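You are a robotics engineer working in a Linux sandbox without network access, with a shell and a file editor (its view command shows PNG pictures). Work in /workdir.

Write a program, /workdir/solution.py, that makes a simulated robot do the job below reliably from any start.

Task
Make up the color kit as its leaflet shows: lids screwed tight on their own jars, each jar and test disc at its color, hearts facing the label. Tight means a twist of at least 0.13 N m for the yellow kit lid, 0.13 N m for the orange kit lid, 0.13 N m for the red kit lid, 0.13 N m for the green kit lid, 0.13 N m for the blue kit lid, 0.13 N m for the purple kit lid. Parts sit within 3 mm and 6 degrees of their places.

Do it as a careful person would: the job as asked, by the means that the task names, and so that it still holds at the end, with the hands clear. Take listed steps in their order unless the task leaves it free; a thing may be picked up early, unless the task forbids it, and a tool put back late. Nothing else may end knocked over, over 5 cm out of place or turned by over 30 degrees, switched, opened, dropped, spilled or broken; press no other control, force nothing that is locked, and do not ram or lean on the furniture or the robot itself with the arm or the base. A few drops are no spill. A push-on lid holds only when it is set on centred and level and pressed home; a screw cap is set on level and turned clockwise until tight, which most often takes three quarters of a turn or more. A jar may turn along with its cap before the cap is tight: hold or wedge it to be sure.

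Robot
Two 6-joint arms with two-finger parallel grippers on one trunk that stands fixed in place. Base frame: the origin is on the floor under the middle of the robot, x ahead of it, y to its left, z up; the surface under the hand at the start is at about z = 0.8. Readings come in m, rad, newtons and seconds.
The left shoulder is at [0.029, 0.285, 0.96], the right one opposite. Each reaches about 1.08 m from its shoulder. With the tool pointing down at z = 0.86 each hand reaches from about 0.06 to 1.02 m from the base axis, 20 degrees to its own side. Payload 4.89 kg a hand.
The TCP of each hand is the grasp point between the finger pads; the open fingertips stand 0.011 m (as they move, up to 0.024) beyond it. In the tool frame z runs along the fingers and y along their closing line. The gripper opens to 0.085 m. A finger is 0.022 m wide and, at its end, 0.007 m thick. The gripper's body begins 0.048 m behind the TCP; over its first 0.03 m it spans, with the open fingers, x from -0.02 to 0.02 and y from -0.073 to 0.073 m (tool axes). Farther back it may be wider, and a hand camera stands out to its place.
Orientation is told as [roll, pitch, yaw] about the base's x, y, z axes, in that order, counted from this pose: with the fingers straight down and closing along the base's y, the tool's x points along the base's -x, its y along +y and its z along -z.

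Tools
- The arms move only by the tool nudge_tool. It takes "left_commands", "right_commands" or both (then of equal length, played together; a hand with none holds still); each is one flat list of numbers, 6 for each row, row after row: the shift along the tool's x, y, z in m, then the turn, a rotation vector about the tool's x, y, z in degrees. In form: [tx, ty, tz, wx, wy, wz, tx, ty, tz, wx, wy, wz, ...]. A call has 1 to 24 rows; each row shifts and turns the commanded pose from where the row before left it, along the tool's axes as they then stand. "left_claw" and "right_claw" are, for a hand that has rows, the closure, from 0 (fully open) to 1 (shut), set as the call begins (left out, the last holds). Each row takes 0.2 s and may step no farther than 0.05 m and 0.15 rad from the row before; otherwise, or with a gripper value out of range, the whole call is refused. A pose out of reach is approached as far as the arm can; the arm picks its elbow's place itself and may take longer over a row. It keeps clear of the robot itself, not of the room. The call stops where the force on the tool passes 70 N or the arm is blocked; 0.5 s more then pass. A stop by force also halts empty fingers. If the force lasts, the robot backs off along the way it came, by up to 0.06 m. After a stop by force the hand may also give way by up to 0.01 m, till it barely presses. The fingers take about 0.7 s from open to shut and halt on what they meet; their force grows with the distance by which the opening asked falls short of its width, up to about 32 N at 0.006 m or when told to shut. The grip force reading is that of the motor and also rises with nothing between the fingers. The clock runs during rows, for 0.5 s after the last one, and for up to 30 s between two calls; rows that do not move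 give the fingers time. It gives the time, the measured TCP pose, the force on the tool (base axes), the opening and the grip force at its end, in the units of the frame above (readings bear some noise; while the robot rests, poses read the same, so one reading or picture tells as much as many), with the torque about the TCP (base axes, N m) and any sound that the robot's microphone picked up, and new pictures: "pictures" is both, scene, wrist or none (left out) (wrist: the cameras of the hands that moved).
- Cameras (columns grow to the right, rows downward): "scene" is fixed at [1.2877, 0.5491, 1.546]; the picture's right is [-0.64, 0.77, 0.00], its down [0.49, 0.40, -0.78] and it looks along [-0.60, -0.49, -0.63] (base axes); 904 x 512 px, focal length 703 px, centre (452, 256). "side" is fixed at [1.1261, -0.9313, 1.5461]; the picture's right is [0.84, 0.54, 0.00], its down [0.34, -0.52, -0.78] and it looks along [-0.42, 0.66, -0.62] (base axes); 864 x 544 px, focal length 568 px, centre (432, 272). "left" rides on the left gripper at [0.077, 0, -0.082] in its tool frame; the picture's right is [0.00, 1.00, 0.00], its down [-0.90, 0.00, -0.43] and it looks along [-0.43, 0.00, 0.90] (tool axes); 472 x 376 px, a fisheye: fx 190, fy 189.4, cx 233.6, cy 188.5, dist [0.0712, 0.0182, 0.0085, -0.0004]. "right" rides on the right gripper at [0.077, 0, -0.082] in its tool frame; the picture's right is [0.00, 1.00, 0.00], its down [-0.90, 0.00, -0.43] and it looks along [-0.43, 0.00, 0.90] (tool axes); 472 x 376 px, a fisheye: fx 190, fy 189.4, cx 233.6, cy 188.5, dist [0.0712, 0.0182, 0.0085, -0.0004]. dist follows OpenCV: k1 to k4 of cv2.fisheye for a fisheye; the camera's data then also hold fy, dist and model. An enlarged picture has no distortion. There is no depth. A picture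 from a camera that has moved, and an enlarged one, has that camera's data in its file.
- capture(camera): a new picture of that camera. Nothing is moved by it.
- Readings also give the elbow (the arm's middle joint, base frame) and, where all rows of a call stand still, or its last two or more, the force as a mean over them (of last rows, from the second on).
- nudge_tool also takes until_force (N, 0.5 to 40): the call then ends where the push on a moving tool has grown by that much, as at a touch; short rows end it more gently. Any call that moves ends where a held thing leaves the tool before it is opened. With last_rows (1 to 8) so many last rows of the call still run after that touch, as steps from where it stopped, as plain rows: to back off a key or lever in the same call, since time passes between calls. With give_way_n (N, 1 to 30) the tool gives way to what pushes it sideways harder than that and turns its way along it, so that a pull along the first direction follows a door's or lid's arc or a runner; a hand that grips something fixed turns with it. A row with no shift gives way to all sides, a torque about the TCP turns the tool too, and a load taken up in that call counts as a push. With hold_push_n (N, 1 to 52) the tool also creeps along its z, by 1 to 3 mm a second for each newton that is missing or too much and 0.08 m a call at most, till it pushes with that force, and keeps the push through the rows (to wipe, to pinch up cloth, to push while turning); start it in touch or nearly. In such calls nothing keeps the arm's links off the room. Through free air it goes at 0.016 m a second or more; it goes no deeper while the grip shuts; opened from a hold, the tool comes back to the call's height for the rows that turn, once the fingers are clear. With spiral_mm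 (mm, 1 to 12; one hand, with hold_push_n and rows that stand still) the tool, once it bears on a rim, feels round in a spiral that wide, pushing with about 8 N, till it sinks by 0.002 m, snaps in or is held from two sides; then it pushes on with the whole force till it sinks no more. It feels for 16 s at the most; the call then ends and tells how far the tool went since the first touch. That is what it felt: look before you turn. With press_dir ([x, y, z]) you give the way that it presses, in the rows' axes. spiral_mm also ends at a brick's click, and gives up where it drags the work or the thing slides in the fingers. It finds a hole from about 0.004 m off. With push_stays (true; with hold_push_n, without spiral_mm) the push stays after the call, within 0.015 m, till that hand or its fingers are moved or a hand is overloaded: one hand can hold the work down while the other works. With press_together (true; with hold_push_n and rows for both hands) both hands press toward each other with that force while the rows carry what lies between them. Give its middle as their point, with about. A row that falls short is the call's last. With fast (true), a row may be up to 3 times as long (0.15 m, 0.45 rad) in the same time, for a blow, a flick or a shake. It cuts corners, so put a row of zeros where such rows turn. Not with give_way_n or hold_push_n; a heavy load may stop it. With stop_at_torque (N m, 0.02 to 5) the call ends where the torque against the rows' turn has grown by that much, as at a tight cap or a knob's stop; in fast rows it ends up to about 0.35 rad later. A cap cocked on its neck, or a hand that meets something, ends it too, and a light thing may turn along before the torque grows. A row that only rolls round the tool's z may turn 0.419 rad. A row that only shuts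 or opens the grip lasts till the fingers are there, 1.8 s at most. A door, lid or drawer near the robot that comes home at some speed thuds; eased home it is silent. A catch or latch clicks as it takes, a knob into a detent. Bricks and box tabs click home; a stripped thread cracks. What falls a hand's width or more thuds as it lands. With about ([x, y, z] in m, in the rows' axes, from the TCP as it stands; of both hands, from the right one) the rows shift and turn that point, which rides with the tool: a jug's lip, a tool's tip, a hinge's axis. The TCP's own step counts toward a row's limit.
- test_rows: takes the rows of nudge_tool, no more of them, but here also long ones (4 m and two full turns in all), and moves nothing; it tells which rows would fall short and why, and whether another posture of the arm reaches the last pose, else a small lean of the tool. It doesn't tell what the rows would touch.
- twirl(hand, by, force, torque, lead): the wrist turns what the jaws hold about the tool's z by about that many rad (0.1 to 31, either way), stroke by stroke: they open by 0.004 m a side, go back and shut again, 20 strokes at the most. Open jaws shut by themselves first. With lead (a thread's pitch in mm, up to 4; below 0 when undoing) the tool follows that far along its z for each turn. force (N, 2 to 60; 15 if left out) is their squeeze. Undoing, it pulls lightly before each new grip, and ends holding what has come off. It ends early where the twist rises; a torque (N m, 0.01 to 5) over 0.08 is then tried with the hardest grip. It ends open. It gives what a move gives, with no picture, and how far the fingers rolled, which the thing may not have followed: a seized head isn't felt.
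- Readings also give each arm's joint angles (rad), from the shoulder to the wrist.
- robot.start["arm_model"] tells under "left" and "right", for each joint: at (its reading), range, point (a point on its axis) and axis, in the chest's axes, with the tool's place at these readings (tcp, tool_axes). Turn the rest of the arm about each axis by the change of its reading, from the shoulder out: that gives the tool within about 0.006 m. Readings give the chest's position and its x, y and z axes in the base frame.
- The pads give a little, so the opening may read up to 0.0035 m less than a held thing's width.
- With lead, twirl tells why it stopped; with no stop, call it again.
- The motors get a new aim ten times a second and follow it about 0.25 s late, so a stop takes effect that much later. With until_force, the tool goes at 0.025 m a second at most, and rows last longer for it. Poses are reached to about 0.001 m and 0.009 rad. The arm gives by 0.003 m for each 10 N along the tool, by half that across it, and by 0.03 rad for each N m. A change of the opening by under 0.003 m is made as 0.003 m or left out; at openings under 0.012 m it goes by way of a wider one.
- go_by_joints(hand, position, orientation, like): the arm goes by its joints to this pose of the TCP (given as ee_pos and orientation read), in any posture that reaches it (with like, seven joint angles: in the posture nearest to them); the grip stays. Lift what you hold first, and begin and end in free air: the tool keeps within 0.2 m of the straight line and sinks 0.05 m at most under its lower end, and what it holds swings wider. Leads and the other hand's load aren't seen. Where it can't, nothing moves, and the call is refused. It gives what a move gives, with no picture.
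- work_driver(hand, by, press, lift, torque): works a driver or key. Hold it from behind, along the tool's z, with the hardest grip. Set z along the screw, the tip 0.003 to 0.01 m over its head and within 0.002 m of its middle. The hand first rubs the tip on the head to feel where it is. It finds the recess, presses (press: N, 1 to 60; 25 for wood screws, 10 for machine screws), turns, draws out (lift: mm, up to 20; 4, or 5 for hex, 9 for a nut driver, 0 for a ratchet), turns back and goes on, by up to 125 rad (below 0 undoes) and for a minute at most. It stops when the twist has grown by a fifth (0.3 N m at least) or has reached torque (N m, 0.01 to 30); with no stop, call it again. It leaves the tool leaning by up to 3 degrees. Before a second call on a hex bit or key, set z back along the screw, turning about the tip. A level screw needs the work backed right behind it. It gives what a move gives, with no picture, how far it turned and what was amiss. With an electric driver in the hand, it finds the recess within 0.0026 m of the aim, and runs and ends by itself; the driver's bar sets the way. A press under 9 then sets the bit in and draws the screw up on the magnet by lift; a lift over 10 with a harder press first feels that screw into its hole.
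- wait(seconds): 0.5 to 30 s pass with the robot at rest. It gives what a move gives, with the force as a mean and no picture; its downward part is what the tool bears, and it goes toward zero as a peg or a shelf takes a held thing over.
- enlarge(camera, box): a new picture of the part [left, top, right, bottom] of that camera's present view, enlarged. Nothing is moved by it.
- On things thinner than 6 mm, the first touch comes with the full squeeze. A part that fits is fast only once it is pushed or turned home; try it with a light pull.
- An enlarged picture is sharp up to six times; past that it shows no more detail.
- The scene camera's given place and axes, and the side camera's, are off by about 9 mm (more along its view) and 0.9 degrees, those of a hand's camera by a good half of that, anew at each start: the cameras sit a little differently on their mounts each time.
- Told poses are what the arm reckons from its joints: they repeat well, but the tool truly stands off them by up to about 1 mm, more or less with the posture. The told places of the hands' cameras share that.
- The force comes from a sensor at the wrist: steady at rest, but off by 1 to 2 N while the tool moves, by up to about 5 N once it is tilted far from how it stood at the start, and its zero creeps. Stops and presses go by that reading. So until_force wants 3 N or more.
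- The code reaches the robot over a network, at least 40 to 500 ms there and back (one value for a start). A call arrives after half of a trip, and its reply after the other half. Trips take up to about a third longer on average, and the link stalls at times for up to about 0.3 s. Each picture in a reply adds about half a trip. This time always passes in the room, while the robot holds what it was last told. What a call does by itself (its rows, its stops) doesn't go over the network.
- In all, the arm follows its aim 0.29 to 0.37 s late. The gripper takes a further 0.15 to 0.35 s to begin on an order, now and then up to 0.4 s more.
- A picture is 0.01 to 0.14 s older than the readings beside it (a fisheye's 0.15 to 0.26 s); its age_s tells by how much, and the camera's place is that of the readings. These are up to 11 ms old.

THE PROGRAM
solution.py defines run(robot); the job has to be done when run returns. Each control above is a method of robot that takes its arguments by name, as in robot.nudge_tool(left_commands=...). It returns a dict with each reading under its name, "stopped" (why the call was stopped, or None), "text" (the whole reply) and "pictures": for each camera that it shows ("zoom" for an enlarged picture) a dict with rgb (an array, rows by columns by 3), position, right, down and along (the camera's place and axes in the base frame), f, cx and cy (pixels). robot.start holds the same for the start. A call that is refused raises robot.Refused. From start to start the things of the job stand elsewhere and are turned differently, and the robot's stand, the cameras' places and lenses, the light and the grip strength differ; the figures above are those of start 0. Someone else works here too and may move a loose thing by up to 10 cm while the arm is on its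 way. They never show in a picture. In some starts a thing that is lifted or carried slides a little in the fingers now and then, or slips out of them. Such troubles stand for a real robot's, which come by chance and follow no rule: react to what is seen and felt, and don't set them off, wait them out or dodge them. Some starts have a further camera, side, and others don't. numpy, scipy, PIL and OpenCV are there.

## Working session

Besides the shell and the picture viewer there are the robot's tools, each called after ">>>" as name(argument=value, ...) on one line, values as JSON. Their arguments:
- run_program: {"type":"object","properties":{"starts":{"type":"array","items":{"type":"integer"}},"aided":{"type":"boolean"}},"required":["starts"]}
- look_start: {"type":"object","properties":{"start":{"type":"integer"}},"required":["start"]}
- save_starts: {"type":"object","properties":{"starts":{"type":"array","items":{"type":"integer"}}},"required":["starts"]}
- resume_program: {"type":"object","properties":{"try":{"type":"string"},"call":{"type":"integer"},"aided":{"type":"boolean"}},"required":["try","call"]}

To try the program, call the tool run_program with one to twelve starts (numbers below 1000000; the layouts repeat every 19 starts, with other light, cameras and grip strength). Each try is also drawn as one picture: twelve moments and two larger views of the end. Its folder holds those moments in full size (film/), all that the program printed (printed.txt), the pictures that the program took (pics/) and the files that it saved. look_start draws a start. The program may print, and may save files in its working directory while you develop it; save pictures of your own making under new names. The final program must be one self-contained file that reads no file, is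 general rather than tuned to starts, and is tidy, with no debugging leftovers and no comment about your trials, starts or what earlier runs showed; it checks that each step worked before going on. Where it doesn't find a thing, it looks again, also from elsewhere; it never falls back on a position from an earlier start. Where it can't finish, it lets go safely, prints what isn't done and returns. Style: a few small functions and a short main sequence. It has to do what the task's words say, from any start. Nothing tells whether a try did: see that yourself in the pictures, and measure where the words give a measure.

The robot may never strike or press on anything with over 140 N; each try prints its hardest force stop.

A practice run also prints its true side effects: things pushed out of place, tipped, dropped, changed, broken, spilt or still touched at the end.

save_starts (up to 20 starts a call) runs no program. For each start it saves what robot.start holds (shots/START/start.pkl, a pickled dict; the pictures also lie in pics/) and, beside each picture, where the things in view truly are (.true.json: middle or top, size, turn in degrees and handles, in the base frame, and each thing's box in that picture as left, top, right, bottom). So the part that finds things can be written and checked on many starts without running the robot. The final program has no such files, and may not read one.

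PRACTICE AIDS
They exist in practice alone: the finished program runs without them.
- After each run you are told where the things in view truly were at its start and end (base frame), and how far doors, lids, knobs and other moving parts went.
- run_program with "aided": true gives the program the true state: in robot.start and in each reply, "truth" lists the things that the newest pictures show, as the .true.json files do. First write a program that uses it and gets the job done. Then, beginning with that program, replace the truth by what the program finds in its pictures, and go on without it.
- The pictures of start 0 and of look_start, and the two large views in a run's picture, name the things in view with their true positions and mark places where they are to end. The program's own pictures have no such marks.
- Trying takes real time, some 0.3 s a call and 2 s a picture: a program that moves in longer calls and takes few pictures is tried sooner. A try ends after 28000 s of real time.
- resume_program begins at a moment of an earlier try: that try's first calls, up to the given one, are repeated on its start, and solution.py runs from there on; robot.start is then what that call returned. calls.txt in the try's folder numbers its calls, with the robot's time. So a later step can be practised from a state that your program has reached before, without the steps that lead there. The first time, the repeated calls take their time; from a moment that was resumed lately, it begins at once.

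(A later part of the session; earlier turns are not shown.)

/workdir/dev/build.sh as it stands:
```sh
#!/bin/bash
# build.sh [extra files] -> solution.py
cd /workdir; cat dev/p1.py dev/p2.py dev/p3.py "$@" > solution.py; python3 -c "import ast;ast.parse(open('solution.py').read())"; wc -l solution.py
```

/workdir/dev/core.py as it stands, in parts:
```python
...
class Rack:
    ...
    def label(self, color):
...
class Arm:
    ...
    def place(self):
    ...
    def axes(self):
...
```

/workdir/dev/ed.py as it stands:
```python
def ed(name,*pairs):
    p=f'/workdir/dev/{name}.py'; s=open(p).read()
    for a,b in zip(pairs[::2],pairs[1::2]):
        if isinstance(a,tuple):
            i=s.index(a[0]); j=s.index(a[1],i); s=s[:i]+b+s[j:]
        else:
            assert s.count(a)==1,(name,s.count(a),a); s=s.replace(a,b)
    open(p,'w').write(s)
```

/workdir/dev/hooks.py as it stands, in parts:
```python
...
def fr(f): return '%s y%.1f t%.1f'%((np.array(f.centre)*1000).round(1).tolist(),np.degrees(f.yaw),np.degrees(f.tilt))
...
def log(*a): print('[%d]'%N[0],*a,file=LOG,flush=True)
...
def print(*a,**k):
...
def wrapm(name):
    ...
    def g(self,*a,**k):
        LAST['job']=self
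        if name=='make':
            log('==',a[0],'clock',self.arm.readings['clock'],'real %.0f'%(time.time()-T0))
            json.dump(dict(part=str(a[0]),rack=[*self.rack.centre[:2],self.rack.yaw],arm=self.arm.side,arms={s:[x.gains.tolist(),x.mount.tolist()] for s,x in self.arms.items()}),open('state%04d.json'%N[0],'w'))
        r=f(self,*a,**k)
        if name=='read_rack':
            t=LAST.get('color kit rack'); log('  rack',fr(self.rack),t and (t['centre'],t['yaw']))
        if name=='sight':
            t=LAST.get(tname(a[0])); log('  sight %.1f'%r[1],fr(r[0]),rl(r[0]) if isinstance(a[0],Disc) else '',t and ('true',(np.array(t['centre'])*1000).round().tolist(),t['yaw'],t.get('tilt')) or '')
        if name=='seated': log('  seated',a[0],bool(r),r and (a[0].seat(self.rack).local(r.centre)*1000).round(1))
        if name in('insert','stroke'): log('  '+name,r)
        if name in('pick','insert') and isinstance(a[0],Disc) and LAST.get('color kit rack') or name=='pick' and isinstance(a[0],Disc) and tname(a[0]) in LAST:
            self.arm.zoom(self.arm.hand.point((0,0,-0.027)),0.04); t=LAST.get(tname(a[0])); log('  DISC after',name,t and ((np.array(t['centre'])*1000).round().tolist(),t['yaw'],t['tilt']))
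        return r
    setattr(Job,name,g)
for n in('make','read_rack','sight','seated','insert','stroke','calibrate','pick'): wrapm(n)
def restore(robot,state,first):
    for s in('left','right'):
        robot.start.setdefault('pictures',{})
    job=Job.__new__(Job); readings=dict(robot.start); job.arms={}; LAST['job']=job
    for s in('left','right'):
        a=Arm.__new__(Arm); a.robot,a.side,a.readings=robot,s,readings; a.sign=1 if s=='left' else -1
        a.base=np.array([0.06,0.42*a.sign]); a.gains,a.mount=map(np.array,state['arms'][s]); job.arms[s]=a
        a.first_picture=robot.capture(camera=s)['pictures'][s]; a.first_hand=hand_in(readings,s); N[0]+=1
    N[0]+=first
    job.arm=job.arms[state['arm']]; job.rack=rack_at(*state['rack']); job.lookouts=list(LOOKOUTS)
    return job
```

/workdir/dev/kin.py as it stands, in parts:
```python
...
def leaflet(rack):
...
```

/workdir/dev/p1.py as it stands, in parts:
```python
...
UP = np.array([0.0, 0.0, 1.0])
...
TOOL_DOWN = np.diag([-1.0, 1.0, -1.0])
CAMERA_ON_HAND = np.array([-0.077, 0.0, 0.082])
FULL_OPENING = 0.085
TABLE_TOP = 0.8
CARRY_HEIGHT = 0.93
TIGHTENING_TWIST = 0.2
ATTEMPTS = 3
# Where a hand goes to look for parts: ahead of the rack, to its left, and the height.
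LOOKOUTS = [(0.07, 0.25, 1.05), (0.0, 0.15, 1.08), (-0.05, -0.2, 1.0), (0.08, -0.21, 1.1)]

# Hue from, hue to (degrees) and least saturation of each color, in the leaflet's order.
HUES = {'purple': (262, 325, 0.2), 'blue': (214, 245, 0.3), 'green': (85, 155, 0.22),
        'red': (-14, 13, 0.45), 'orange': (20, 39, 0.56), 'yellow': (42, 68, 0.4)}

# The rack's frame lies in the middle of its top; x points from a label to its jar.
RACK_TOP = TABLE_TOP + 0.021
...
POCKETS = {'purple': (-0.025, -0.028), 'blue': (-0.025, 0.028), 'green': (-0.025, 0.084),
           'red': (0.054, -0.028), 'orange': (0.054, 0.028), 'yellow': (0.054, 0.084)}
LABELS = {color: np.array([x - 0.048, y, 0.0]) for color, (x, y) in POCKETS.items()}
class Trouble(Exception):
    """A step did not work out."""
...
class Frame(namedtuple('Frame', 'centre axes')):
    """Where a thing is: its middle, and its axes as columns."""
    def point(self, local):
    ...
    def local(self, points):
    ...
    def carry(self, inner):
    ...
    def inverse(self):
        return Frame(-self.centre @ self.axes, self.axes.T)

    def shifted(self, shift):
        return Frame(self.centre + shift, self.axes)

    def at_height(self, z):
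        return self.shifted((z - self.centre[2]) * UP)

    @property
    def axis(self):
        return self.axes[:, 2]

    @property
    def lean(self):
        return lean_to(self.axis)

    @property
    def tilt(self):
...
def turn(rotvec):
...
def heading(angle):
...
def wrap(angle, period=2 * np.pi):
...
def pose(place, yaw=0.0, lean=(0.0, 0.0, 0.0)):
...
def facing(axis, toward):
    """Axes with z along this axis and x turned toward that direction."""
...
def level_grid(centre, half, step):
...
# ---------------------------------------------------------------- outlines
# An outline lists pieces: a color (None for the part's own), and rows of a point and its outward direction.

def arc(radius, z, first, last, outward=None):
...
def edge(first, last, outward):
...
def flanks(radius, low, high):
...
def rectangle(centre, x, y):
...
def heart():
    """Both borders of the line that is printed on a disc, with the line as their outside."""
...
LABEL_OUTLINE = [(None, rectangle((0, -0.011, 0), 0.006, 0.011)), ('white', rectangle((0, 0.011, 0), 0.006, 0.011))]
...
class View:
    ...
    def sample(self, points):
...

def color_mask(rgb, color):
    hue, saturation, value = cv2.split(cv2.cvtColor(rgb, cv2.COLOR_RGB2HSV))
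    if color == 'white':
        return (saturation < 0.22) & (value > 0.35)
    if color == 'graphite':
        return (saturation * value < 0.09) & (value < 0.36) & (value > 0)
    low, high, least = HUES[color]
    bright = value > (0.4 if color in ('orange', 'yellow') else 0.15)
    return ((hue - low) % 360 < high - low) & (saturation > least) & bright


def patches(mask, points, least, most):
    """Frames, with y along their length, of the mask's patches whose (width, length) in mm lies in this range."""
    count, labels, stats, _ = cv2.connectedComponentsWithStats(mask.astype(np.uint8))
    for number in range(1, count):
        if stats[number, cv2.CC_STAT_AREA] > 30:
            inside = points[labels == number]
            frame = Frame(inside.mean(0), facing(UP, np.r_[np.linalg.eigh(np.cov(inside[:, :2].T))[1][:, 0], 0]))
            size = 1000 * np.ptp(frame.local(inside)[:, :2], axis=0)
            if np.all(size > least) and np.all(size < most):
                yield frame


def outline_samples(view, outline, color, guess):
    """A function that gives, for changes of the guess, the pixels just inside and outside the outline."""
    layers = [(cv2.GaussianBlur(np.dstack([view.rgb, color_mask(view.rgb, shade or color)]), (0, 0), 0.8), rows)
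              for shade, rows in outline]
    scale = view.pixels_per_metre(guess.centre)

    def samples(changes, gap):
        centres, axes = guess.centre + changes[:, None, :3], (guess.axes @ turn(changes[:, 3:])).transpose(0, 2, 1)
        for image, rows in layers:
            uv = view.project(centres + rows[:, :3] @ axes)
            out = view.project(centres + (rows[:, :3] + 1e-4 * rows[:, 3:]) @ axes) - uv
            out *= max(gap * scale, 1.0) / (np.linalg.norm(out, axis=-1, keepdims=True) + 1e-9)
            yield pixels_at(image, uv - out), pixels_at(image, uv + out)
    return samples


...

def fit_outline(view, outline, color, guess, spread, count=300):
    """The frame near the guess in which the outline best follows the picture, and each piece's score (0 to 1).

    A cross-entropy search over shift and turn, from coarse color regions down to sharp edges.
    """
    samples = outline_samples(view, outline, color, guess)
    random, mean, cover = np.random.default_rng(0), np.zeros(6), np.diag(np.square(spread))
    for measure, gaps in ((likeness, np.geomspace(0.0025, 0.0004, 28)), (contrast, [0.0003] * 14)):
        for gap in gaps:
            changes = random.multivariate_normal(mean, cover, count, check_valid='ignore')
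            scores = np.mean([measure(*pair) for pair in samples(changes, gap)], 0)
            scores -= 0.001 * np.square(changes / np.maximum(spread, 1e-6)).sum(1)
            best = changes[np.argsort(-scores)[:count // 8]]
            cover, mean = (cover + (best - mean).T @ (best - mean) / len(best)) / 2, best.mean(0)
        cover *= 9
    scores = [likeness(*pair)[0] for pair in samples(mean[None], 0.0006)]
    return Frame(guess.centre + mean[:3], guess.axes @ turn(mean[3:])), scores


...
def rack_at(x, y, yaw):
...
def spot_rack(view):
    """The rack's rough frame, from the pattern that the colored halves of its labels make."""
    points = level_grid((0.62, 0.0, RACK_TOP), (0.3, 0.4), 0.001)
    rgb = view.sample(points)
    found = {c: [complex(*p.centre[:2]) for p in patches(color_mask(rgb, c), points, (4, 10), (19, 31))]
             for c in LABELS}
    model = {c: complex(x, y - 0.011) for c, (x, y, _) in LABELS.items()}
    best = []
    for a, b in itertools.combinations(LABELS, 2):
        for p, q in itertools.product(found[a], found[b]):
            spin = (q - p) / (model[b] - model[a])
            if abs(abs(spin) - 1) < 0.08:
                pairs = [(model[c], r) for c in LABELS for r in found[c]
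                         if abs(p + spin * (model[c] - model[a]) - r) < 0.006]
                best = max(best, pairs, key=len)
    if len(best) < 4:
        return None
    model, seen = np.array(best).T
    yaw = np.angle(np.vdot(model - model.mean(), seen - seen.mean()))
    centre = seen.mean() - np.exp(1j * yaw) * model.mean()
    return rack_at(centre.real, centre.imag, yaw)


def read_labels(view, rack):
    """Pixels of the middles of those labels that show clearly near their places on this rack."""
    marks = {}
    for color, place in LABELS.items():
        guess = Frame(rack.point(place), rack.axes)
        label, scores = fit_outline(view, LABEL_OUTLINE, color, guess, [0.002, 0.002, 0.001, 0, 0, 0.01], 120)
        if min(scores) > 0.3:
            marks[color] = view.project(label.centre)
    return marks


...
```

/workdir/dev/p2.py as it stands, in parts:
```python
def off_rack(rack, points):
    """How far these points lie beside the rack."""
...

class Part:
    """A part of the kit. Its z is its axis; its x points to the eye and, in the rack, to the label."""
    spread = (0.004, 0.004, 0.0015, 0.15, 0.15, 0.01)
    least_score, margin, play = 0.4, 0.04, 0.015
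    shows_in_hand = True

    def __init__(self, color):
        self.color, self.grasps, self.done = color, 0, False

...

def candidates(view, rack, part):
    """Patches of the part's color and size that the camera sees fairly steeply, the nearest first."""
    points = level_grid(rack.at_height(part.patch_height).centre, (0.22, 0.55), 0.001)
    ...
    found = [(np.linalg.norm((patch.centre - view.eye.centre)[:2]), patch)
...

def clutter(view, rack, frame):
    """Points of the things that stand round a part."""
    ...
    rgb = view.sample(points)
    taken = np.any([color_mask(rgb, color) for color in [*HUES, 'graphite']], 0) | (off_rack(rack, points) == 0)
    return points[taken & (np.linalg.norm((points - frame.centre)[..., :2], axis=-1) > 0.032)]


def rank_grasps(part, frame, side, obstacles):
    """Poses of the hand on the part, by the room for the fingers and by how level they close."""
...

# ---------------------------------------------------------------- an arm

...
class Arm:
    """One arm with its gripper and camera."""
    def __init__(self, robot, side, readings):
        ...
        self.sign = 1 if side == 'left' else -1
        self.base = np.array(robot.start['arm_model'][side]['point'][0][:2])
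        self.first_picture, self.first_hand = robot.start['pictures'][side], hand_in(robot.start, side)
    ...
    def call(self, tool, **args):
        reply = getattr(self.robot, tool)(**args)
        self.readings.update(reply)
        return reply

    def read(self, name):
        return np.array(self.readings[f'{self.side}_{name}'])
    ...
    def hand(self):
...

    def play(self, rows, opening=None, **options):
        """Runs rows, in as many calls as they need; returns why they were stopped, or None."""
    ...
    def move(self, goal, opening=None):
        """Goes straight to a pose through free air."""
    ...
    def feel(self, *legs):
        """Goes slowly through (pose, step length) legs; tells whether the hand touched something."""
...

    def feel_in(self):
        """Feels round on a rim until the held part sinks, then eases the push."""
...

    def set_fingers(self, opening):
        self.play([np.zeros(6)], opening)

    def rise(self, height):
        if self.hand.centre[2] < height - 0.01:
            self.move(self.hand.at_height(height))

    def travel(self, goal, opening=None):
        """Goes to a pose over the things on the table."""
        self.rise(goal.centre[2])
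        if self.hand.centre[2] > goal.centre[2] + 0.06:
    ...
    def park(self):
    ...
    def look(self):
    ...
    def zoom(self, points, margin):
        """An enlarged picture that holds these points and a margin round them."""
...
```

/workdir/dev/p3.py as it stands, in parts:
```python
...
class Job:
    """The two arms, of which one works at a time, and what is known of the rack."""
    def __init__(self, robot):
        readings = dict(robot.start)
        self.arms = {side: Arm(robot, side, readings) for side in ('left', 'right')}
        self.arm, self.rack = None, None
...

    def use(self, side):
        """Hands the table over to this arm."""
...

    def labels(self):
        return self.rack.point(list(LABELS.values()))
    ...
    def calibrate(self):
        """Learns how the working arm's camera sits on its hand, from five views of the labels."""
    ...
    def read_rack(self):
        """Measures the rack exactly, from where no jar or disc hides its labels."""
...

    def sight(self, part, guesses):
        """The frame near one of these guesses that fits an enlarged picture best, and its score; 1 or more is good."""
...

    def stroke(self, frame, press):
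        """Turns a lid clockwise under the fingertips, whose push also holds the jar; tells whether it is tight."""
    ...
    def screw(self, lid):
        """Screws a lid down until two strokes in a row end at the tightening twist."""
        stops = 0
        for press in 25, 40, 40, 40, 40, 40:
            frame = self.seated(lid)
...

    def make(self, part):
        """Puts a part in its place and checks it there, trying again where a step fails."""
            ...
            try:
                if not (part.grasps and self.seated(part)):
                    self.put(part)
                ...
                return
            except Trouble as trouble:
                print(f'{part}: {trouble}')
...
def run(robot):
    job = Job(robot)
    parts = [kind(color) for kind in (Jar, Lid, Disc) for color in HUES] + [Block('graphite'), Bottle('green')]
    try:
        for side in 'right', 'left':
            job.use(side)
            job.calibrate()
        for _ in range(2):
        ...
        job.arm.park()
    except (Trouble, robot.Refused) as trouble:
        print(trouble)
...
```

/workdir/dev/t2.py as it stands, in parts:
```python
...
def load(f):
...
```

```bash
cd /workdir/dev; cp p1.py p1_017.py; cp p2.py p2_017.py; cp p3.py p3_017.py; cat > e18.py <<'E'
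from ed import ed
ed('p1',
"CARRY_HEIGHT = 0.93\n","CARRY_HEIGHT = 0.92\nEASY_REACH, FULL_REACH = 0.84, 0.895\n",
"(-0.05, -0.2, 1.0), (0.08, -0.21, 1.1)]","(-0.07, -0.2, 1.0), (0.08, -0.21, 1.1)]",
("# Hue from, hue to","# The rack's frame"),
'''# Hue from, hue to (degrees), least saturation and least value of each color, in the leaflet's order.
SHADES = {'purple': (262, 325, 0.2, 0.15), 'blue': (214, 245, 0.3, 0.15), 'green': (85, 155, 0.22, 0.15),
          'red': (-14, 13, 0.45, 0.15), 'orange': (20, 39, 0.56, 0.4), 'yellow': (42, 68, 0.4, 0.4)}
# An upright disc is lit by the wood before it, so it looks darker and warmer.
DISC_SHADES = {'purple': (270, 345, 0.25, 0.12), 'blue': (214, 262, 0.2, 0.12), 'green': (62, 155, 0.3, 0.12),
               'red': (-14, 19, 0.62, 0.15), 'orange': (19, 35, 0.65, 0.25), 'yellow': (35, 62, 0.62, 0.25)}

''',
"# An outline lists pieces: a color (None for the part's own),","# An outline lists pieces: a shade (None for the part's own),",
("def color_mask(rgb, color):","def patches"),
'''def color_mask(rgb, shade):
    hue, saturation, value = cv2.split(cv2.cvtColor(rgb, cv2.COLOR_RGB2HSV))
    if shade == 'white':
        return (saturation < 0.22) & (value > 0.35)
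    if shade == 'graphite':
        return (saturation * value < 0.09) & (value < 0.36) & (value > 0)
    low, high, least_saturation, least_value = shade
    return ((hue - low) % 360 < high - low) & (saturation > least_saturation) & (value > least_value)


''',
"def outline_samples(view, outline, color, guess):","def outline_samples(view, outline, own_shade, guess):",
"color_mask(view.rgb, shade or color)]), (0, 0), 0.8), rows)\n","color_mask(view.rgb, shade or own_shade)]), (0, 0), 0.8), rows)\n",
"def fit_outline(view, outline, color, guess,","def fit_outline(view, outline, shade, guess,",
"outline_samples(view, outline, color, guess)\n    random","outline_samples(view, outline, shade, guess)\n    random",
"patches(color_mask(rgb, c), points, (4, 10), (19, 31))]\n             for c in LABELS}","patches(color_mask(rgb, shade), points, (4, 10), (19, 31))]\n             for c, shade in SHADES.items()}",
"fit_outline(view, LABEL_OUTLINE, color, guess, [0.002, 0.002, 0.001, 0, 0, 0.01], 120)","fit_outline(view, LABEL_OUTLINE, SHADES[color], guess, [0.002, 0.002, 0.001, 0, 0, 0.01], 120)",
)
ed('p2',
("class Part:","def candidates"),
'''def viewpoint(centre, yaw, roll=0.0):
    """The hand's pose from which its camera sees this point from close by."""
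    return Frame(centre, turn(yaw * UP) @ turn([roll, 0, 0])).carry(pose((-0.045, 0, 0.085)))


class Part:
    """A part of the kit. Its z is its axis; its x points to the eye and, in the rack, to the label.

    Its slack is how far above its seat it may stop and still be past the seat's rim.
    """
    spread = (0.004, 0.004, 0.0015, 0.15, 0.15, 0.01)
    least_score, seated_score, margin, play = 0.4, 1.0, 0.04, 0.015
    held_outline = None
    shades = SHADES

    def __init__(self, color):
        self.color, self.shade = color, self.shades.get(color, color)
        self.tries, self.done = 0, False

    def __str__(self):
        return f'{self.color} {type(self).__name__.lower()}'

    def seat(self, rack):
        return rack.carry(pose(self.seat_offset + np.r_[POCKETS[self.color], 0], np.pi))

    def guesses(self, patch, eye):
        """The frames in which the part may stand to make this patch of color."""
        return [self.seen_from(pose(patch.centre).at_height(self.rest_height), eye)]

    def seen_from(self, frame, eye):
        return Frame(frame.centre, facing(frame.axis, eye - frame.centre))

    def is_it(self, view, frame):
        return True

    def colored(self, view, points):
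        return color_mask(view.sample(points), self.shade)

    def viewpoint(self, frame, side):
        return viewpoint(frame.centre, 0.0)

    def stances(self, frame, side):
        """Frames of the part to lay a grip on, the preferred ones first."""
        yaws = np.radians(sorted(range(-45, 135, 15), key=lambda yaw: abs(yaw - 60)))
        return [pose(frame.centre, side * yaw + np.pi, frame.lean) for yaw in yaws]

    def held(self, frame, grip):
        """The hand in the frame that the part is to have in its seat."""
        return grip

    def sits(self, frame, seat):
        shift = seat.local(frame.centre)
        return np.hypot(*shift[:2]) < 0.0045 and -0.006 < shift[2] < self.slack + 0.0005 and frame.tilt < 0.14


class Jar(Part):
    outline = [(None, np.vstack([arc(0.0157, 0.0022, 110, 250), arc(0.0163, 0.014, -56, 56)]))]
    held_outline = [(None, arc(0.0157, 0.0022, 110, 250)), (None, arc(0.0157, -0.012, -63, 63))]
    rest_height, patch_height, patch_size = 0.818, 0.824, ((22, 26), (46, 58))
    least_score = 0.22
    seat_offset, slack = np.array([0, 0, 0.007]), 0.004
    width = 0.037
    grips = [grip((0, 0, -0.0016), width)]

    def is_it(self, view, frame):
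        return self.colored(view, frame.point(level_grid(0.008 * UP, (0.005, 0.005), 0.0005))).mean() > 0.7


class Lid(Part):
    outline = held_outline = [(None, arc(0.0163, 0.005, 0, 359))]
    rest_height, patch_height, patch_size = 0.809, 0.814, ((22, 26), (46, 58))
    seat_offset, slack = np.array([0, 0, 0.0214]), 0.0022
    width = 0.038
    grips = [grip((0, 0, -0.0032), width)]

    def is_it(self, view, frame):
        return self.colored(view, frame.point(level_grid(0.005 * UP, (0.005, 0.005), 0.0005))).mean() < 0.5


class Disc(Part):
    """Gripped with a lean in its own plane, which keeps the wrist off the leaflet beside the disc holder."""
    outline = [(None, arc(0.01587, 0.001, -10, 190)[:, [2, 0, 1, 5, 3, 4]]), (None, heart())]
    rest_height, patch_height, patch_size = 0.826, 0.831, ((2, 20), (36, 44))
    spread = (0.004, 0.004, 0.001, 0.04, 0.04, 0.1)
    least_score, seated_score, play = 0.28, 0.6, 0.012
    shades = DISC_SHADES
    seat_offset, slack = np.array([-0.037, 0, 0.006]), 0.007
    width = 0.002
    grips = [grip((0, -0.0015, 0.004), width, yaw=-90, pitch=35), grip((0, -0.001, 0.003), width, yaw=-90, pitch=20)]

    def guesses(self, patch, eye):
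        return [self.seen_from(patch.at_height(self.rest_height), eye)]

    def seen_from(self, frame, eye):
        return frame if frame.local(eye)[0] > 0 else frame.carry(pose(np.zeros(3), np.pi))

    def viewpoint(self, frame, side):
        return viewpoint(frame.centre, frame.yaw + np.pi, -0.6 if side < 0 else 0.0)

    def stances(self, frame, side):
        """The fingers set it upright about its lower edge."""
        return [pose(frame.centre + 0.015 * frame.axes[2, 0] * heading(frame.yaw), frame.yaw)]

    def held(self, frame, grip):
        return pose(np.zeros(3), lean=(-frame.lean @ heading(frame.yaw), 0, 0)).carry(grip)

    def sits(self, frame, seat):
        shift = seat.local(frame.centre)
        return np.hypot(*shift[:2]) < 0.0045 and abs(shift[2]) < 0.003 and abs(wrap(frame.yaw - seat.yaw)) < 0.12


class Block(Part):
    """Gripped by its ends, leaning away from the leaflet."""
    outline = [(None, rectangle((0, 0, 0.006), 0.0347, 0.0058))]
    rest_height, patch_height, patch_size = 0.812, 0.815, ((7, 58), (34, 100))
    spread = (0.004, 0.004, 0.001, 0.02, 0.02, 0.1)
    margin, slack = 0.055, 0.0018
    width = 0.0697
    grips = [grip((0, 0, 0.0015), width, yaw=90, pitch=-15)]

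    def seat(self, rack):
        return rack.carry(pose((-0.030, -0.0881, 0.003), np.pi))

    def guesses(self, patch, eye):
        return [pose(patch.centre, patch.yaw + np.pi / 2).at_height(self.rest_height)]

    def seen_from(self, frame, eye):
        return frame

    def viewpoint(self, frame, side):
        return viewpoint(frame.centre, side * np.pi / 2)

    def stances(self, frame, side):
        return [pose(frame.centre, wrap(frame.yaw, np.pi) + np.pi)]

    def sits(self, frame, seat):
        return super().sits(frame, seat) and abs(wrap(frame.yaw - seat.yaw, np.pi)) < 0.08


class Bottle(Part):
    """Gripped from well to its side, which keeps the wrist off the leaflet."""
    outline = [(None, np.vstack([flanks(0.0139, -0.022, 0.004), arc(0.0135, -0.0283, -49, 49, -UP)])),
               (None, arc(0.0122, 0.016, -49, 49, UP)), ('white', arc(0.0114, 0.0283, 110, 250))]
    rest_height, patch_height, patch_size = 0.833, 0.824, ((12, 22), (40, 75))
    spread = (0.005, 0.005, 0.002, 0.15, 0.15, 0.01)
    margin, slack = 0.05, 0.006
    width = 0.0276
    grips = [grip((0.0045, 0, -0.0035), width, pitch=55)]

    def seat(self, rack):
        return rack.carry(pose((0.0478, -0.0878, 0.018), np.radians(-5)))

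    def viewpoint(self, frame, side):
        return viewpoint(frame.centre, side * np.pi / 2)

    def stances(self, frame, side):
        return [pose(frame.centre, side * np.pi / 2, frame.lean)]


''',
'''    """Patches of the part's color and size that the camera sees fairly steeply, the nearest first."""''',
'''    """Patches of the part's color and size that the camera sees fairly steeply, the nearest first."""''',
"for color in [*HUES, 'graphite']], 0) | (off_rack(rack, points) == 0)\n","for shade in [*SHADES.values(), 'graphite']], 0)\n    taken |= off_rack(rack, points) == 0\n",
"np.any([color_mask(rgb, color) ","np.any([color_mask(rgb, shade) ",
("def rank_grasps","# ---------------------------------------------------------------- an arm"),
'''def rank_grasps(grasps, obstacles):
    """Sorts poses of the hand by the room for the fingers and by how level they close."""
    def merit(hand):
        fingers = hand.point([(x, y, -0.02) for x in (-0.011, 0.011) for y in (-0.045, -0.034, 0.034, 0.045)])
        room = cdist(fingers[:, :2], obstacles[:, :2]).min(initial=0.02)
        return round(room - 0.1 * abs(hand.axes[2, 1]), 2)

    return sorted(grasps, key=merit, reverse=True)


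''',
"self.base = np.array(robot.start['arm_model'][side]['point'][0][:2])","self.shoulder = np.add(robot.start['arm_model'][side]['point'][0], robot.start['chest position'])",
'''        reply = getattr(self.robot, tool)(**args)
''','''        try:
            reply = getattr(self.robot, tool)(**args)
        except self.robot.Refused as refusal:
            raise Trouble(f'{tool} was refused: {refusal}') from refusal
''',
'''    def play(self''','''    def reach(self, hands):
        """How far the wrist has to go from the shoulder for these poses."""
        return max(np.linalg.norm(hand.point(0.26 * UP) - self.shoulder) for hand in hands)

    def play(self''',
("    def feel_in(self):","    def set_fingers"),
'''    def lower(self, goal, slack):
        """Lowers the held part to this pose of the hand, feeling round on a rim; tells whether it got there."""
        self.feel(*[(goal.shifted(z * UP), step) for z, step in ((0.03, 0.004), (0.012, 0.004), (-0.006, 0.002))])
        down = (self.hand.axes[2] @ -TOOL_DOWN).tolist()
        if self.hand.centre[2] > goal.centre[2] + 0.0015:
            self.play([np.zeros(6)] * 8, hold_push_n=8, press_dir=down)
        if self.hand.centre[2] > goal.centre[2] + slack:
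            self.play([np.zeros(6)] * 2, hold_push_n=8, press_dir=down, spiral_mm=3)
        return self.hand.centre[2] < goal.centre[2] + slack

''',
'''    def rise(self, height):
        if self.hand.centre[2] < height - 0.01:
            self.move(self.hand.at_height(height))
''','''    def rise(self, height):
        """Backs the hand out along its own axis to the carrying height, then straight up."""
        if self.hand.centre[2] < CARRY_HEIGHT - 0.02:
            self.move(self.hand.backed(CARRY_HEIGHT - self.hand.centre[2]))
        if self.hand.centre[2] < height - 0.02:
            self.move(self.hand.at_height(height))
''',
)
ed('p1','''    @property
    def axis(self):''','''    def backed(self, rise):
        """Moved along its own z until it is this much higher."""
        return self.shifted(rise * self.axis / self.axis[2])

    @property
    def axis(self):''')
ed('p3',
("    def use(self, side):","    def labels"),
'''    def use(self, arm):
        """Hands the table over to this arm."""
        if arm is not self.arm:
            next(other for other in self.arms if other is not arm).park()
            self.arm = arm
        return arm

    def arm_for(self, hands):
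        """The working arm if it reaches these poses with ease, else the arm with the shorter way."""
        if self.arm.reach(hands) < EASY_REACH:
            return self.arm
        return min(self.arms, key=lambda arm: arm.reach(hands))

''',
"{side: Arm(robot, side, readings) for side in ('left', 'right')}","[Arm(robot, side, readings) for side in ('right', 'left')]",
("    def sight(self","    def stroke"),
'''    def sight(self, part, guesses, outline=None):
        """The frame near one of these guesses that fits an enlarged picture best, and its score; 1 or more is good.

        A fit that keeps the guess's lean is favoured over one that is free to tilt.
        """
        view, fits = self.arm.zoom(guesses[0].centre, part.margin), []
        for guess, (freedom, favour) in itertools.product(guesses, ((1.0, 1.0), (0.1, 1.15))):
            frame, scores = fit_outline(view, outline or part.outline, part.shade, part.seen_from(guess, view.eye.centre),
                                        np.multiply(part.spread, (1, 1, 1, freedom, freedom, 1)))
            score = part.is_it(view, frame) * np.mean(scores) / part.least_score
            fits.append((score * favour, frame, score))
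        return max(fits, key=lambda fit: fit[0])[1:]

    def side_of(self, frame):
        return 1 if frame.centre[1] > self.rack.centre[1] or not off_rack(self.rack, frame.centre) else -1

    def inspect(self, part, guess, least_score=1.0):
        """Measures a part from close by; None if it is not there."""
        self.arm.travel(part.viewpoint(guess, self.side_of(guess)), opening=0.07)
        frame, score = self.sight(part, [guess])
        return frame if score > least_score else None

    def search(self, part):
        """The part's rough frame and the clutter round it, from the first lookout that shows it."""
        for x, y, z in list(self.lookouts):
            lookout = pose(self.rack.centre + (x, y, 0)).at_height(z)
            self.use(self.arm_for([lookout])).travel(lookout, opening=FULL_OPENING)
            view = self.arm.look()
            found = [patch for patch in candidates(view, self.rack, part) if part.tries or off_rack(self.rack, patch.centre)]
            fits = [self.sight(part, part.guesses(patch, view.eye.centre)) for patch in found[:5]]
            frame, score = max(fits, key=lambda fit: fit[1], default=(None, 0))
            if score > 1:
                self.lookouts.sort(key=lambda other: abs(other[1] - y))
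                return frame, clutter(view, self.rack, frame)
        raise Trouble('not found')

    def choose_grip(self, part, frame):
        """The first of the part's grips with which one arm reaches both it and its seat; that arm takes over."""
        for grip in part.grips:
            hands = [end.carry(grip) for end in (part.stances(frame, self.side_of(frame))[0], part.seat(self.rack))]
            arm = self.arm_for(hands)
            if arm.reach(hands) < FULL_REACH:
                break
        self.use(arm)
        return grip

    def take(self, part, grasp):
        """Shuts the fingers on a part and lifts it."""
        arm, above = self.arm, grasp.backed(0.055)
        arm.move(above, opening=part.width + part.play)
        if arm.feel((above, 0.004), (grasp, 0.004)) and np.linalg.norm(arm.hand.centre - grasp.centre) > 0.002:
            raise Trouble('the fingers met something')
        arm.set_fingers(0)
        arm.move(arm.hand.shifted(0.02 * UP))
        self.check_hold(part)

    def pick(self, part):
        """Finds a part and lifts it; returns the hand's pose at the grasp and in the part's frame."""
        rough, obstacles = self.search(part)
        grip = self.choose_grip(part, rough)
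        frame = self.inspect(part, rough)
        if not frame:
            raise Trouble('gone from where it was seen')
        grasps = rank_grasps([stance.carry(grip) for stance in part.stances(frame, self.side_of(frame))], obstacles)
        grasp = grasps[2 * part.tries % len(grasps)]
        part.tries += 1
        self.take(part, grasp)
        return grasp, part.held(frame, grip)

    def holds(self, part):
        return max(part.width - 0.004, 0.0005) < self.arm.read('gripper_width') < part.width + 0.003

    def check_hold(self, part):
        if not self.holds(part):
            raise Trouble('not in the fingers')

    def insert(self, part, held):
        """Lowers the held part into its seat; tells whether it went in."""
        arm = self.arm
        self.read_rack()
        seat = part.seat(self.rack)
        arm.travel(seat.carry(held).shifted(0.04 * UP))
        self.check_hold(part)
        if part.held_outline:
            frame, score = self.sight(part, [arm.hand.carry(held.inverse())], part.held_outline)
            if score > 0.6:
                held = part.seen_from(frame, arm.hand.point(CAMERA_ON_HAND)).inverse().carry(arm.hand)
        return arm.lower(seat.carry(held), part.slack)

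    def let_go(self, part):
        self.arm.set_fingers(part.width + 0.009)
        self.arm.rise(CARRY_HEIGHT)

    def put(self, part):
        """Takes a part to its seat; one that will not go in is set back."""
        grasp, held = self.pick(part)
        try:
            if not any(self.insert(part, held) for _ in range(3)):
                raise Trouble('it does not go into its place')
        except Trouble:
            if self.holds(part):
                self.arm.travel(grasp.shifted(0.02 * UP).backed(0.06))
                self.arm.move(grasp.shifted(0.03 * UP))
                self.arm.lower(grasp, part.slack)
            raise
        finally:
            self.let_go(part)

    def seated(self, part):
        """The part's frame if it sits in its place."""
        self.read_rack()
        seat = part.seat(self.rack)
        frame = self.inspect(part, seat, part.seated_score)
        return frame if frame and part.sits(frame, seat) else None

''',
("        stops = 0\n","    def make(self"),
'''        frame, stops = self.seated(lid), 0
        for press in 25, 40, 40, 40, 40, 40:
            if not frame:
                raise Trouble('not on its jar')
            stops = stops + 1 if self.stroke(frame, press) else 0
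            if stops > 1 and frame.centre[2] < lid.seat(self.rack).centre[2] - 0.001:
                return
            frame = self.inspect(lid, frame)
        raise Trouble('it does not get tight')

''',
"part.grasps and self.seated","part.tries and self.seated",
"for color in HUES]","for color in SHADES]",
'''        for side in 'right', 'left':
            job.use(side)
''','''        for arm in job.arms:
            job.use(arm)
''',
"except (Trouble, robot.Refused) as trouble:","except Trouble as trouble:",
)
E
python3 e18.py; python3 -c "
import pickle; s=pickle.load(open('/workdir/shots/6/start.pkl','rb')); print([k for k in s])"; grep -n "travel" -A8 p2.py | sed -n 1,30p
```

```text
['stopped', 'text', 'clock', 'left_ee_pos', 'left_orientation', 'left_force', 'left_torque', 'left_gripper_width', 'left_grip_force', 'left_joint angles', 'left_elbow', 'right_ee_pos', 'right_orientation', 'right_force', 'right_torque', 'right_gripper_width', 'right_grip_force', 'right_joint angles', 'right_elbow', 'chest position', 'chest axes', 'pictures', 'arm_model']
311:    def travel(self, goal, opening=None):
312-        """Goes to a pose over the things on the table."""
313-        self.rise(goal.centre[2])
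314-        if self.hand.centre[2] > goal.centre[2] + 0.06:
315-            self.move(goal.at_height(self.hand.centre[2]), opening)
316-        self.move(goal, opening)
317-
318-    def park(self):
319:        self.travel(pose((0.42, self.sign * 0.48, 1.15)))
320-
321-    def look(self):
322-        return View(self.call('capture', camera=self.side)['pictures'][self.side], self.gains, self.mount)
323-
324-    def zoom(self, points, margin):
325-        """An enlarged picture that holds these points and a margin round them."""
326-        lens, ride = dict(self.first_picture), self.hand.axes @ self.first_hand.axes.T
327-        lens.update({k: ride @ lens[k] for k in ('right', 'down', 'along')}, position=self.hand.point(CAMERA_ON_HAND))
```

```bash
cd /workdir/dev; python3 - <<'E'
from ed import ed
ed('p3',"arm.travel(seat.carry(held).shifted(0.04 * UP))","arm.travel(seat.carry(held).shifted(0.045 * UP))")
ed('hooks',"for s,x in self.arms.items()}","for x in self.arms for s in [x.side]}",
"job.arms={};","job.arms=[];",
"    for s in('left','right'):\n        a=Arm","    for s in('right','left'):\n        a=Arm",
"a.base=np.array([0.06,0.42*a.sign])","a.shoulder=np.array([0.06,0.42*a.sign,0.96])",
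"job.arms[s]=a","job.arms.append(a)",
"job.arm=job.arms[state['arm']]","job.arm=job.arms[state['arm']=='left']",
"        if name=='seated':","        if name=='take': log('  grasp',self.arm.side,fr(a[1]),'reach %.2f'%self.arm.reach([a[1]]))\n        if name=='seated':",
"'calibrate','pick')","'calibrate','pick','take')",
)
E
cat > x18.py <<'E'


def run(robot):
    job = Job(robot)
    parts = [Disc(color) for color in SHADES] + [Block('graphite'), Bottle('green')]
    for arm in job.arms:
        job.use(arm)
        job.calibrate()
    for part in parts:
        job.make(part)
    job.arm.park()
    print([str(p) for p in parts if not p.done])
E
cd ..; dev/build.sh dev/hooks.py dev/x18.py; cd dev; python3 - <<'E'
from t2 import *
import json
rack=rack_at(0.6,0,0)
for p in (Disc('red'),Block('graphite'),Bottle('green'),Jar('red')):
    for g in p.grips:
        h=p.seat(rack).carry(g); print(p,h.centre.round(4),np.degrees(h.yaw).round(),h.axis.round(2))
        f=pose((0.6,-0.3,p.rest_height),np.pi); h=p.stances(f,-1)[0].carry(g); print('   pick',h.centre.round(4),np.degrees(h.yaw).round(),h.axis.round(2), 'view',p.viewpoint(f,-1).centre.round(3),p.viewpoint(f,-1).axis.round(2))
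for f in ('017_start4/p0717','017_start4/p0722'):
    v=load('/workdir/runs/'+f+'.pkl'); r=Frame(*v.d['rack'])
    for c in SHADES: print(f,c,[((q.centre)[:2]*1000).round().astype(int).tolist() for q in candidates(v,r,Disc(c)) if off_rack(r,q.centre)])
E
```

```text
1016 solution.py
red disc [ 0.617  -0.0128  0.8505] 90.0 [-0.    0.57  0.82]
   pick [ 0.6    -0.2848  0.8495] 90.0 [-0.    0.57  0.82] view [ 0.555 -0.252  0.896] [0.   0.56 0.83]
red disc [ 0.617  -0.0189  0.8524] 90.0 [-0.    0.34  0.94]
   pick [ 0.6    -0.2909  0.8514] 90.0 [-0.    0.34  0.94] view [ 0.555 -0.252  0.896] [0.   0.56 0.83]
graphite block [ 0.57   -0.084   0.8409] -90.0 [0.   0.26 0.97]
   pick [ 0.6    -0.2959  0.8289] -90.0 [0.   0.26 0.97] view [ 0.6   -0.255  0.897] [0. 0. 1.]
green bottle [ 0.6332 -0.0865  0.8489] 175.0 [-0.82  0.07  0.57]
   pick [ 0.6    -0.2853  0.8429] 90.0 [-0.    0.82  0.57] view [ 0.6   -0.255  0.918] [0. 0. 1.]
red jar [ 0.654  -0.028   0.8489] -0.0 [0. 0. 1.]
   pick [ 0.6    -0.3     0.8389] -60.0 [0. 0. 1.] view [ 0.555 -0.3    0.903] [0. 0. 1.]
017_start4/p0717 purple []
017_start4/p0717 blue []
017_start4/p0717 green [[561, -174], [654, -174]]
017_start4/p0717 red [[505, -116], [611, -231]]
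017_start4/p0717 orange [[559, -228]]
017_start4/p0717 yellow [[499, -225]]
017_start4/p0722 purple []
017_start4/p0722 blue []
017_start4/p0722 green [[582, -296]]
017_start4/p0722 red []
017_start4/p0722 orange []
017_start4/p0722 yellow []
```

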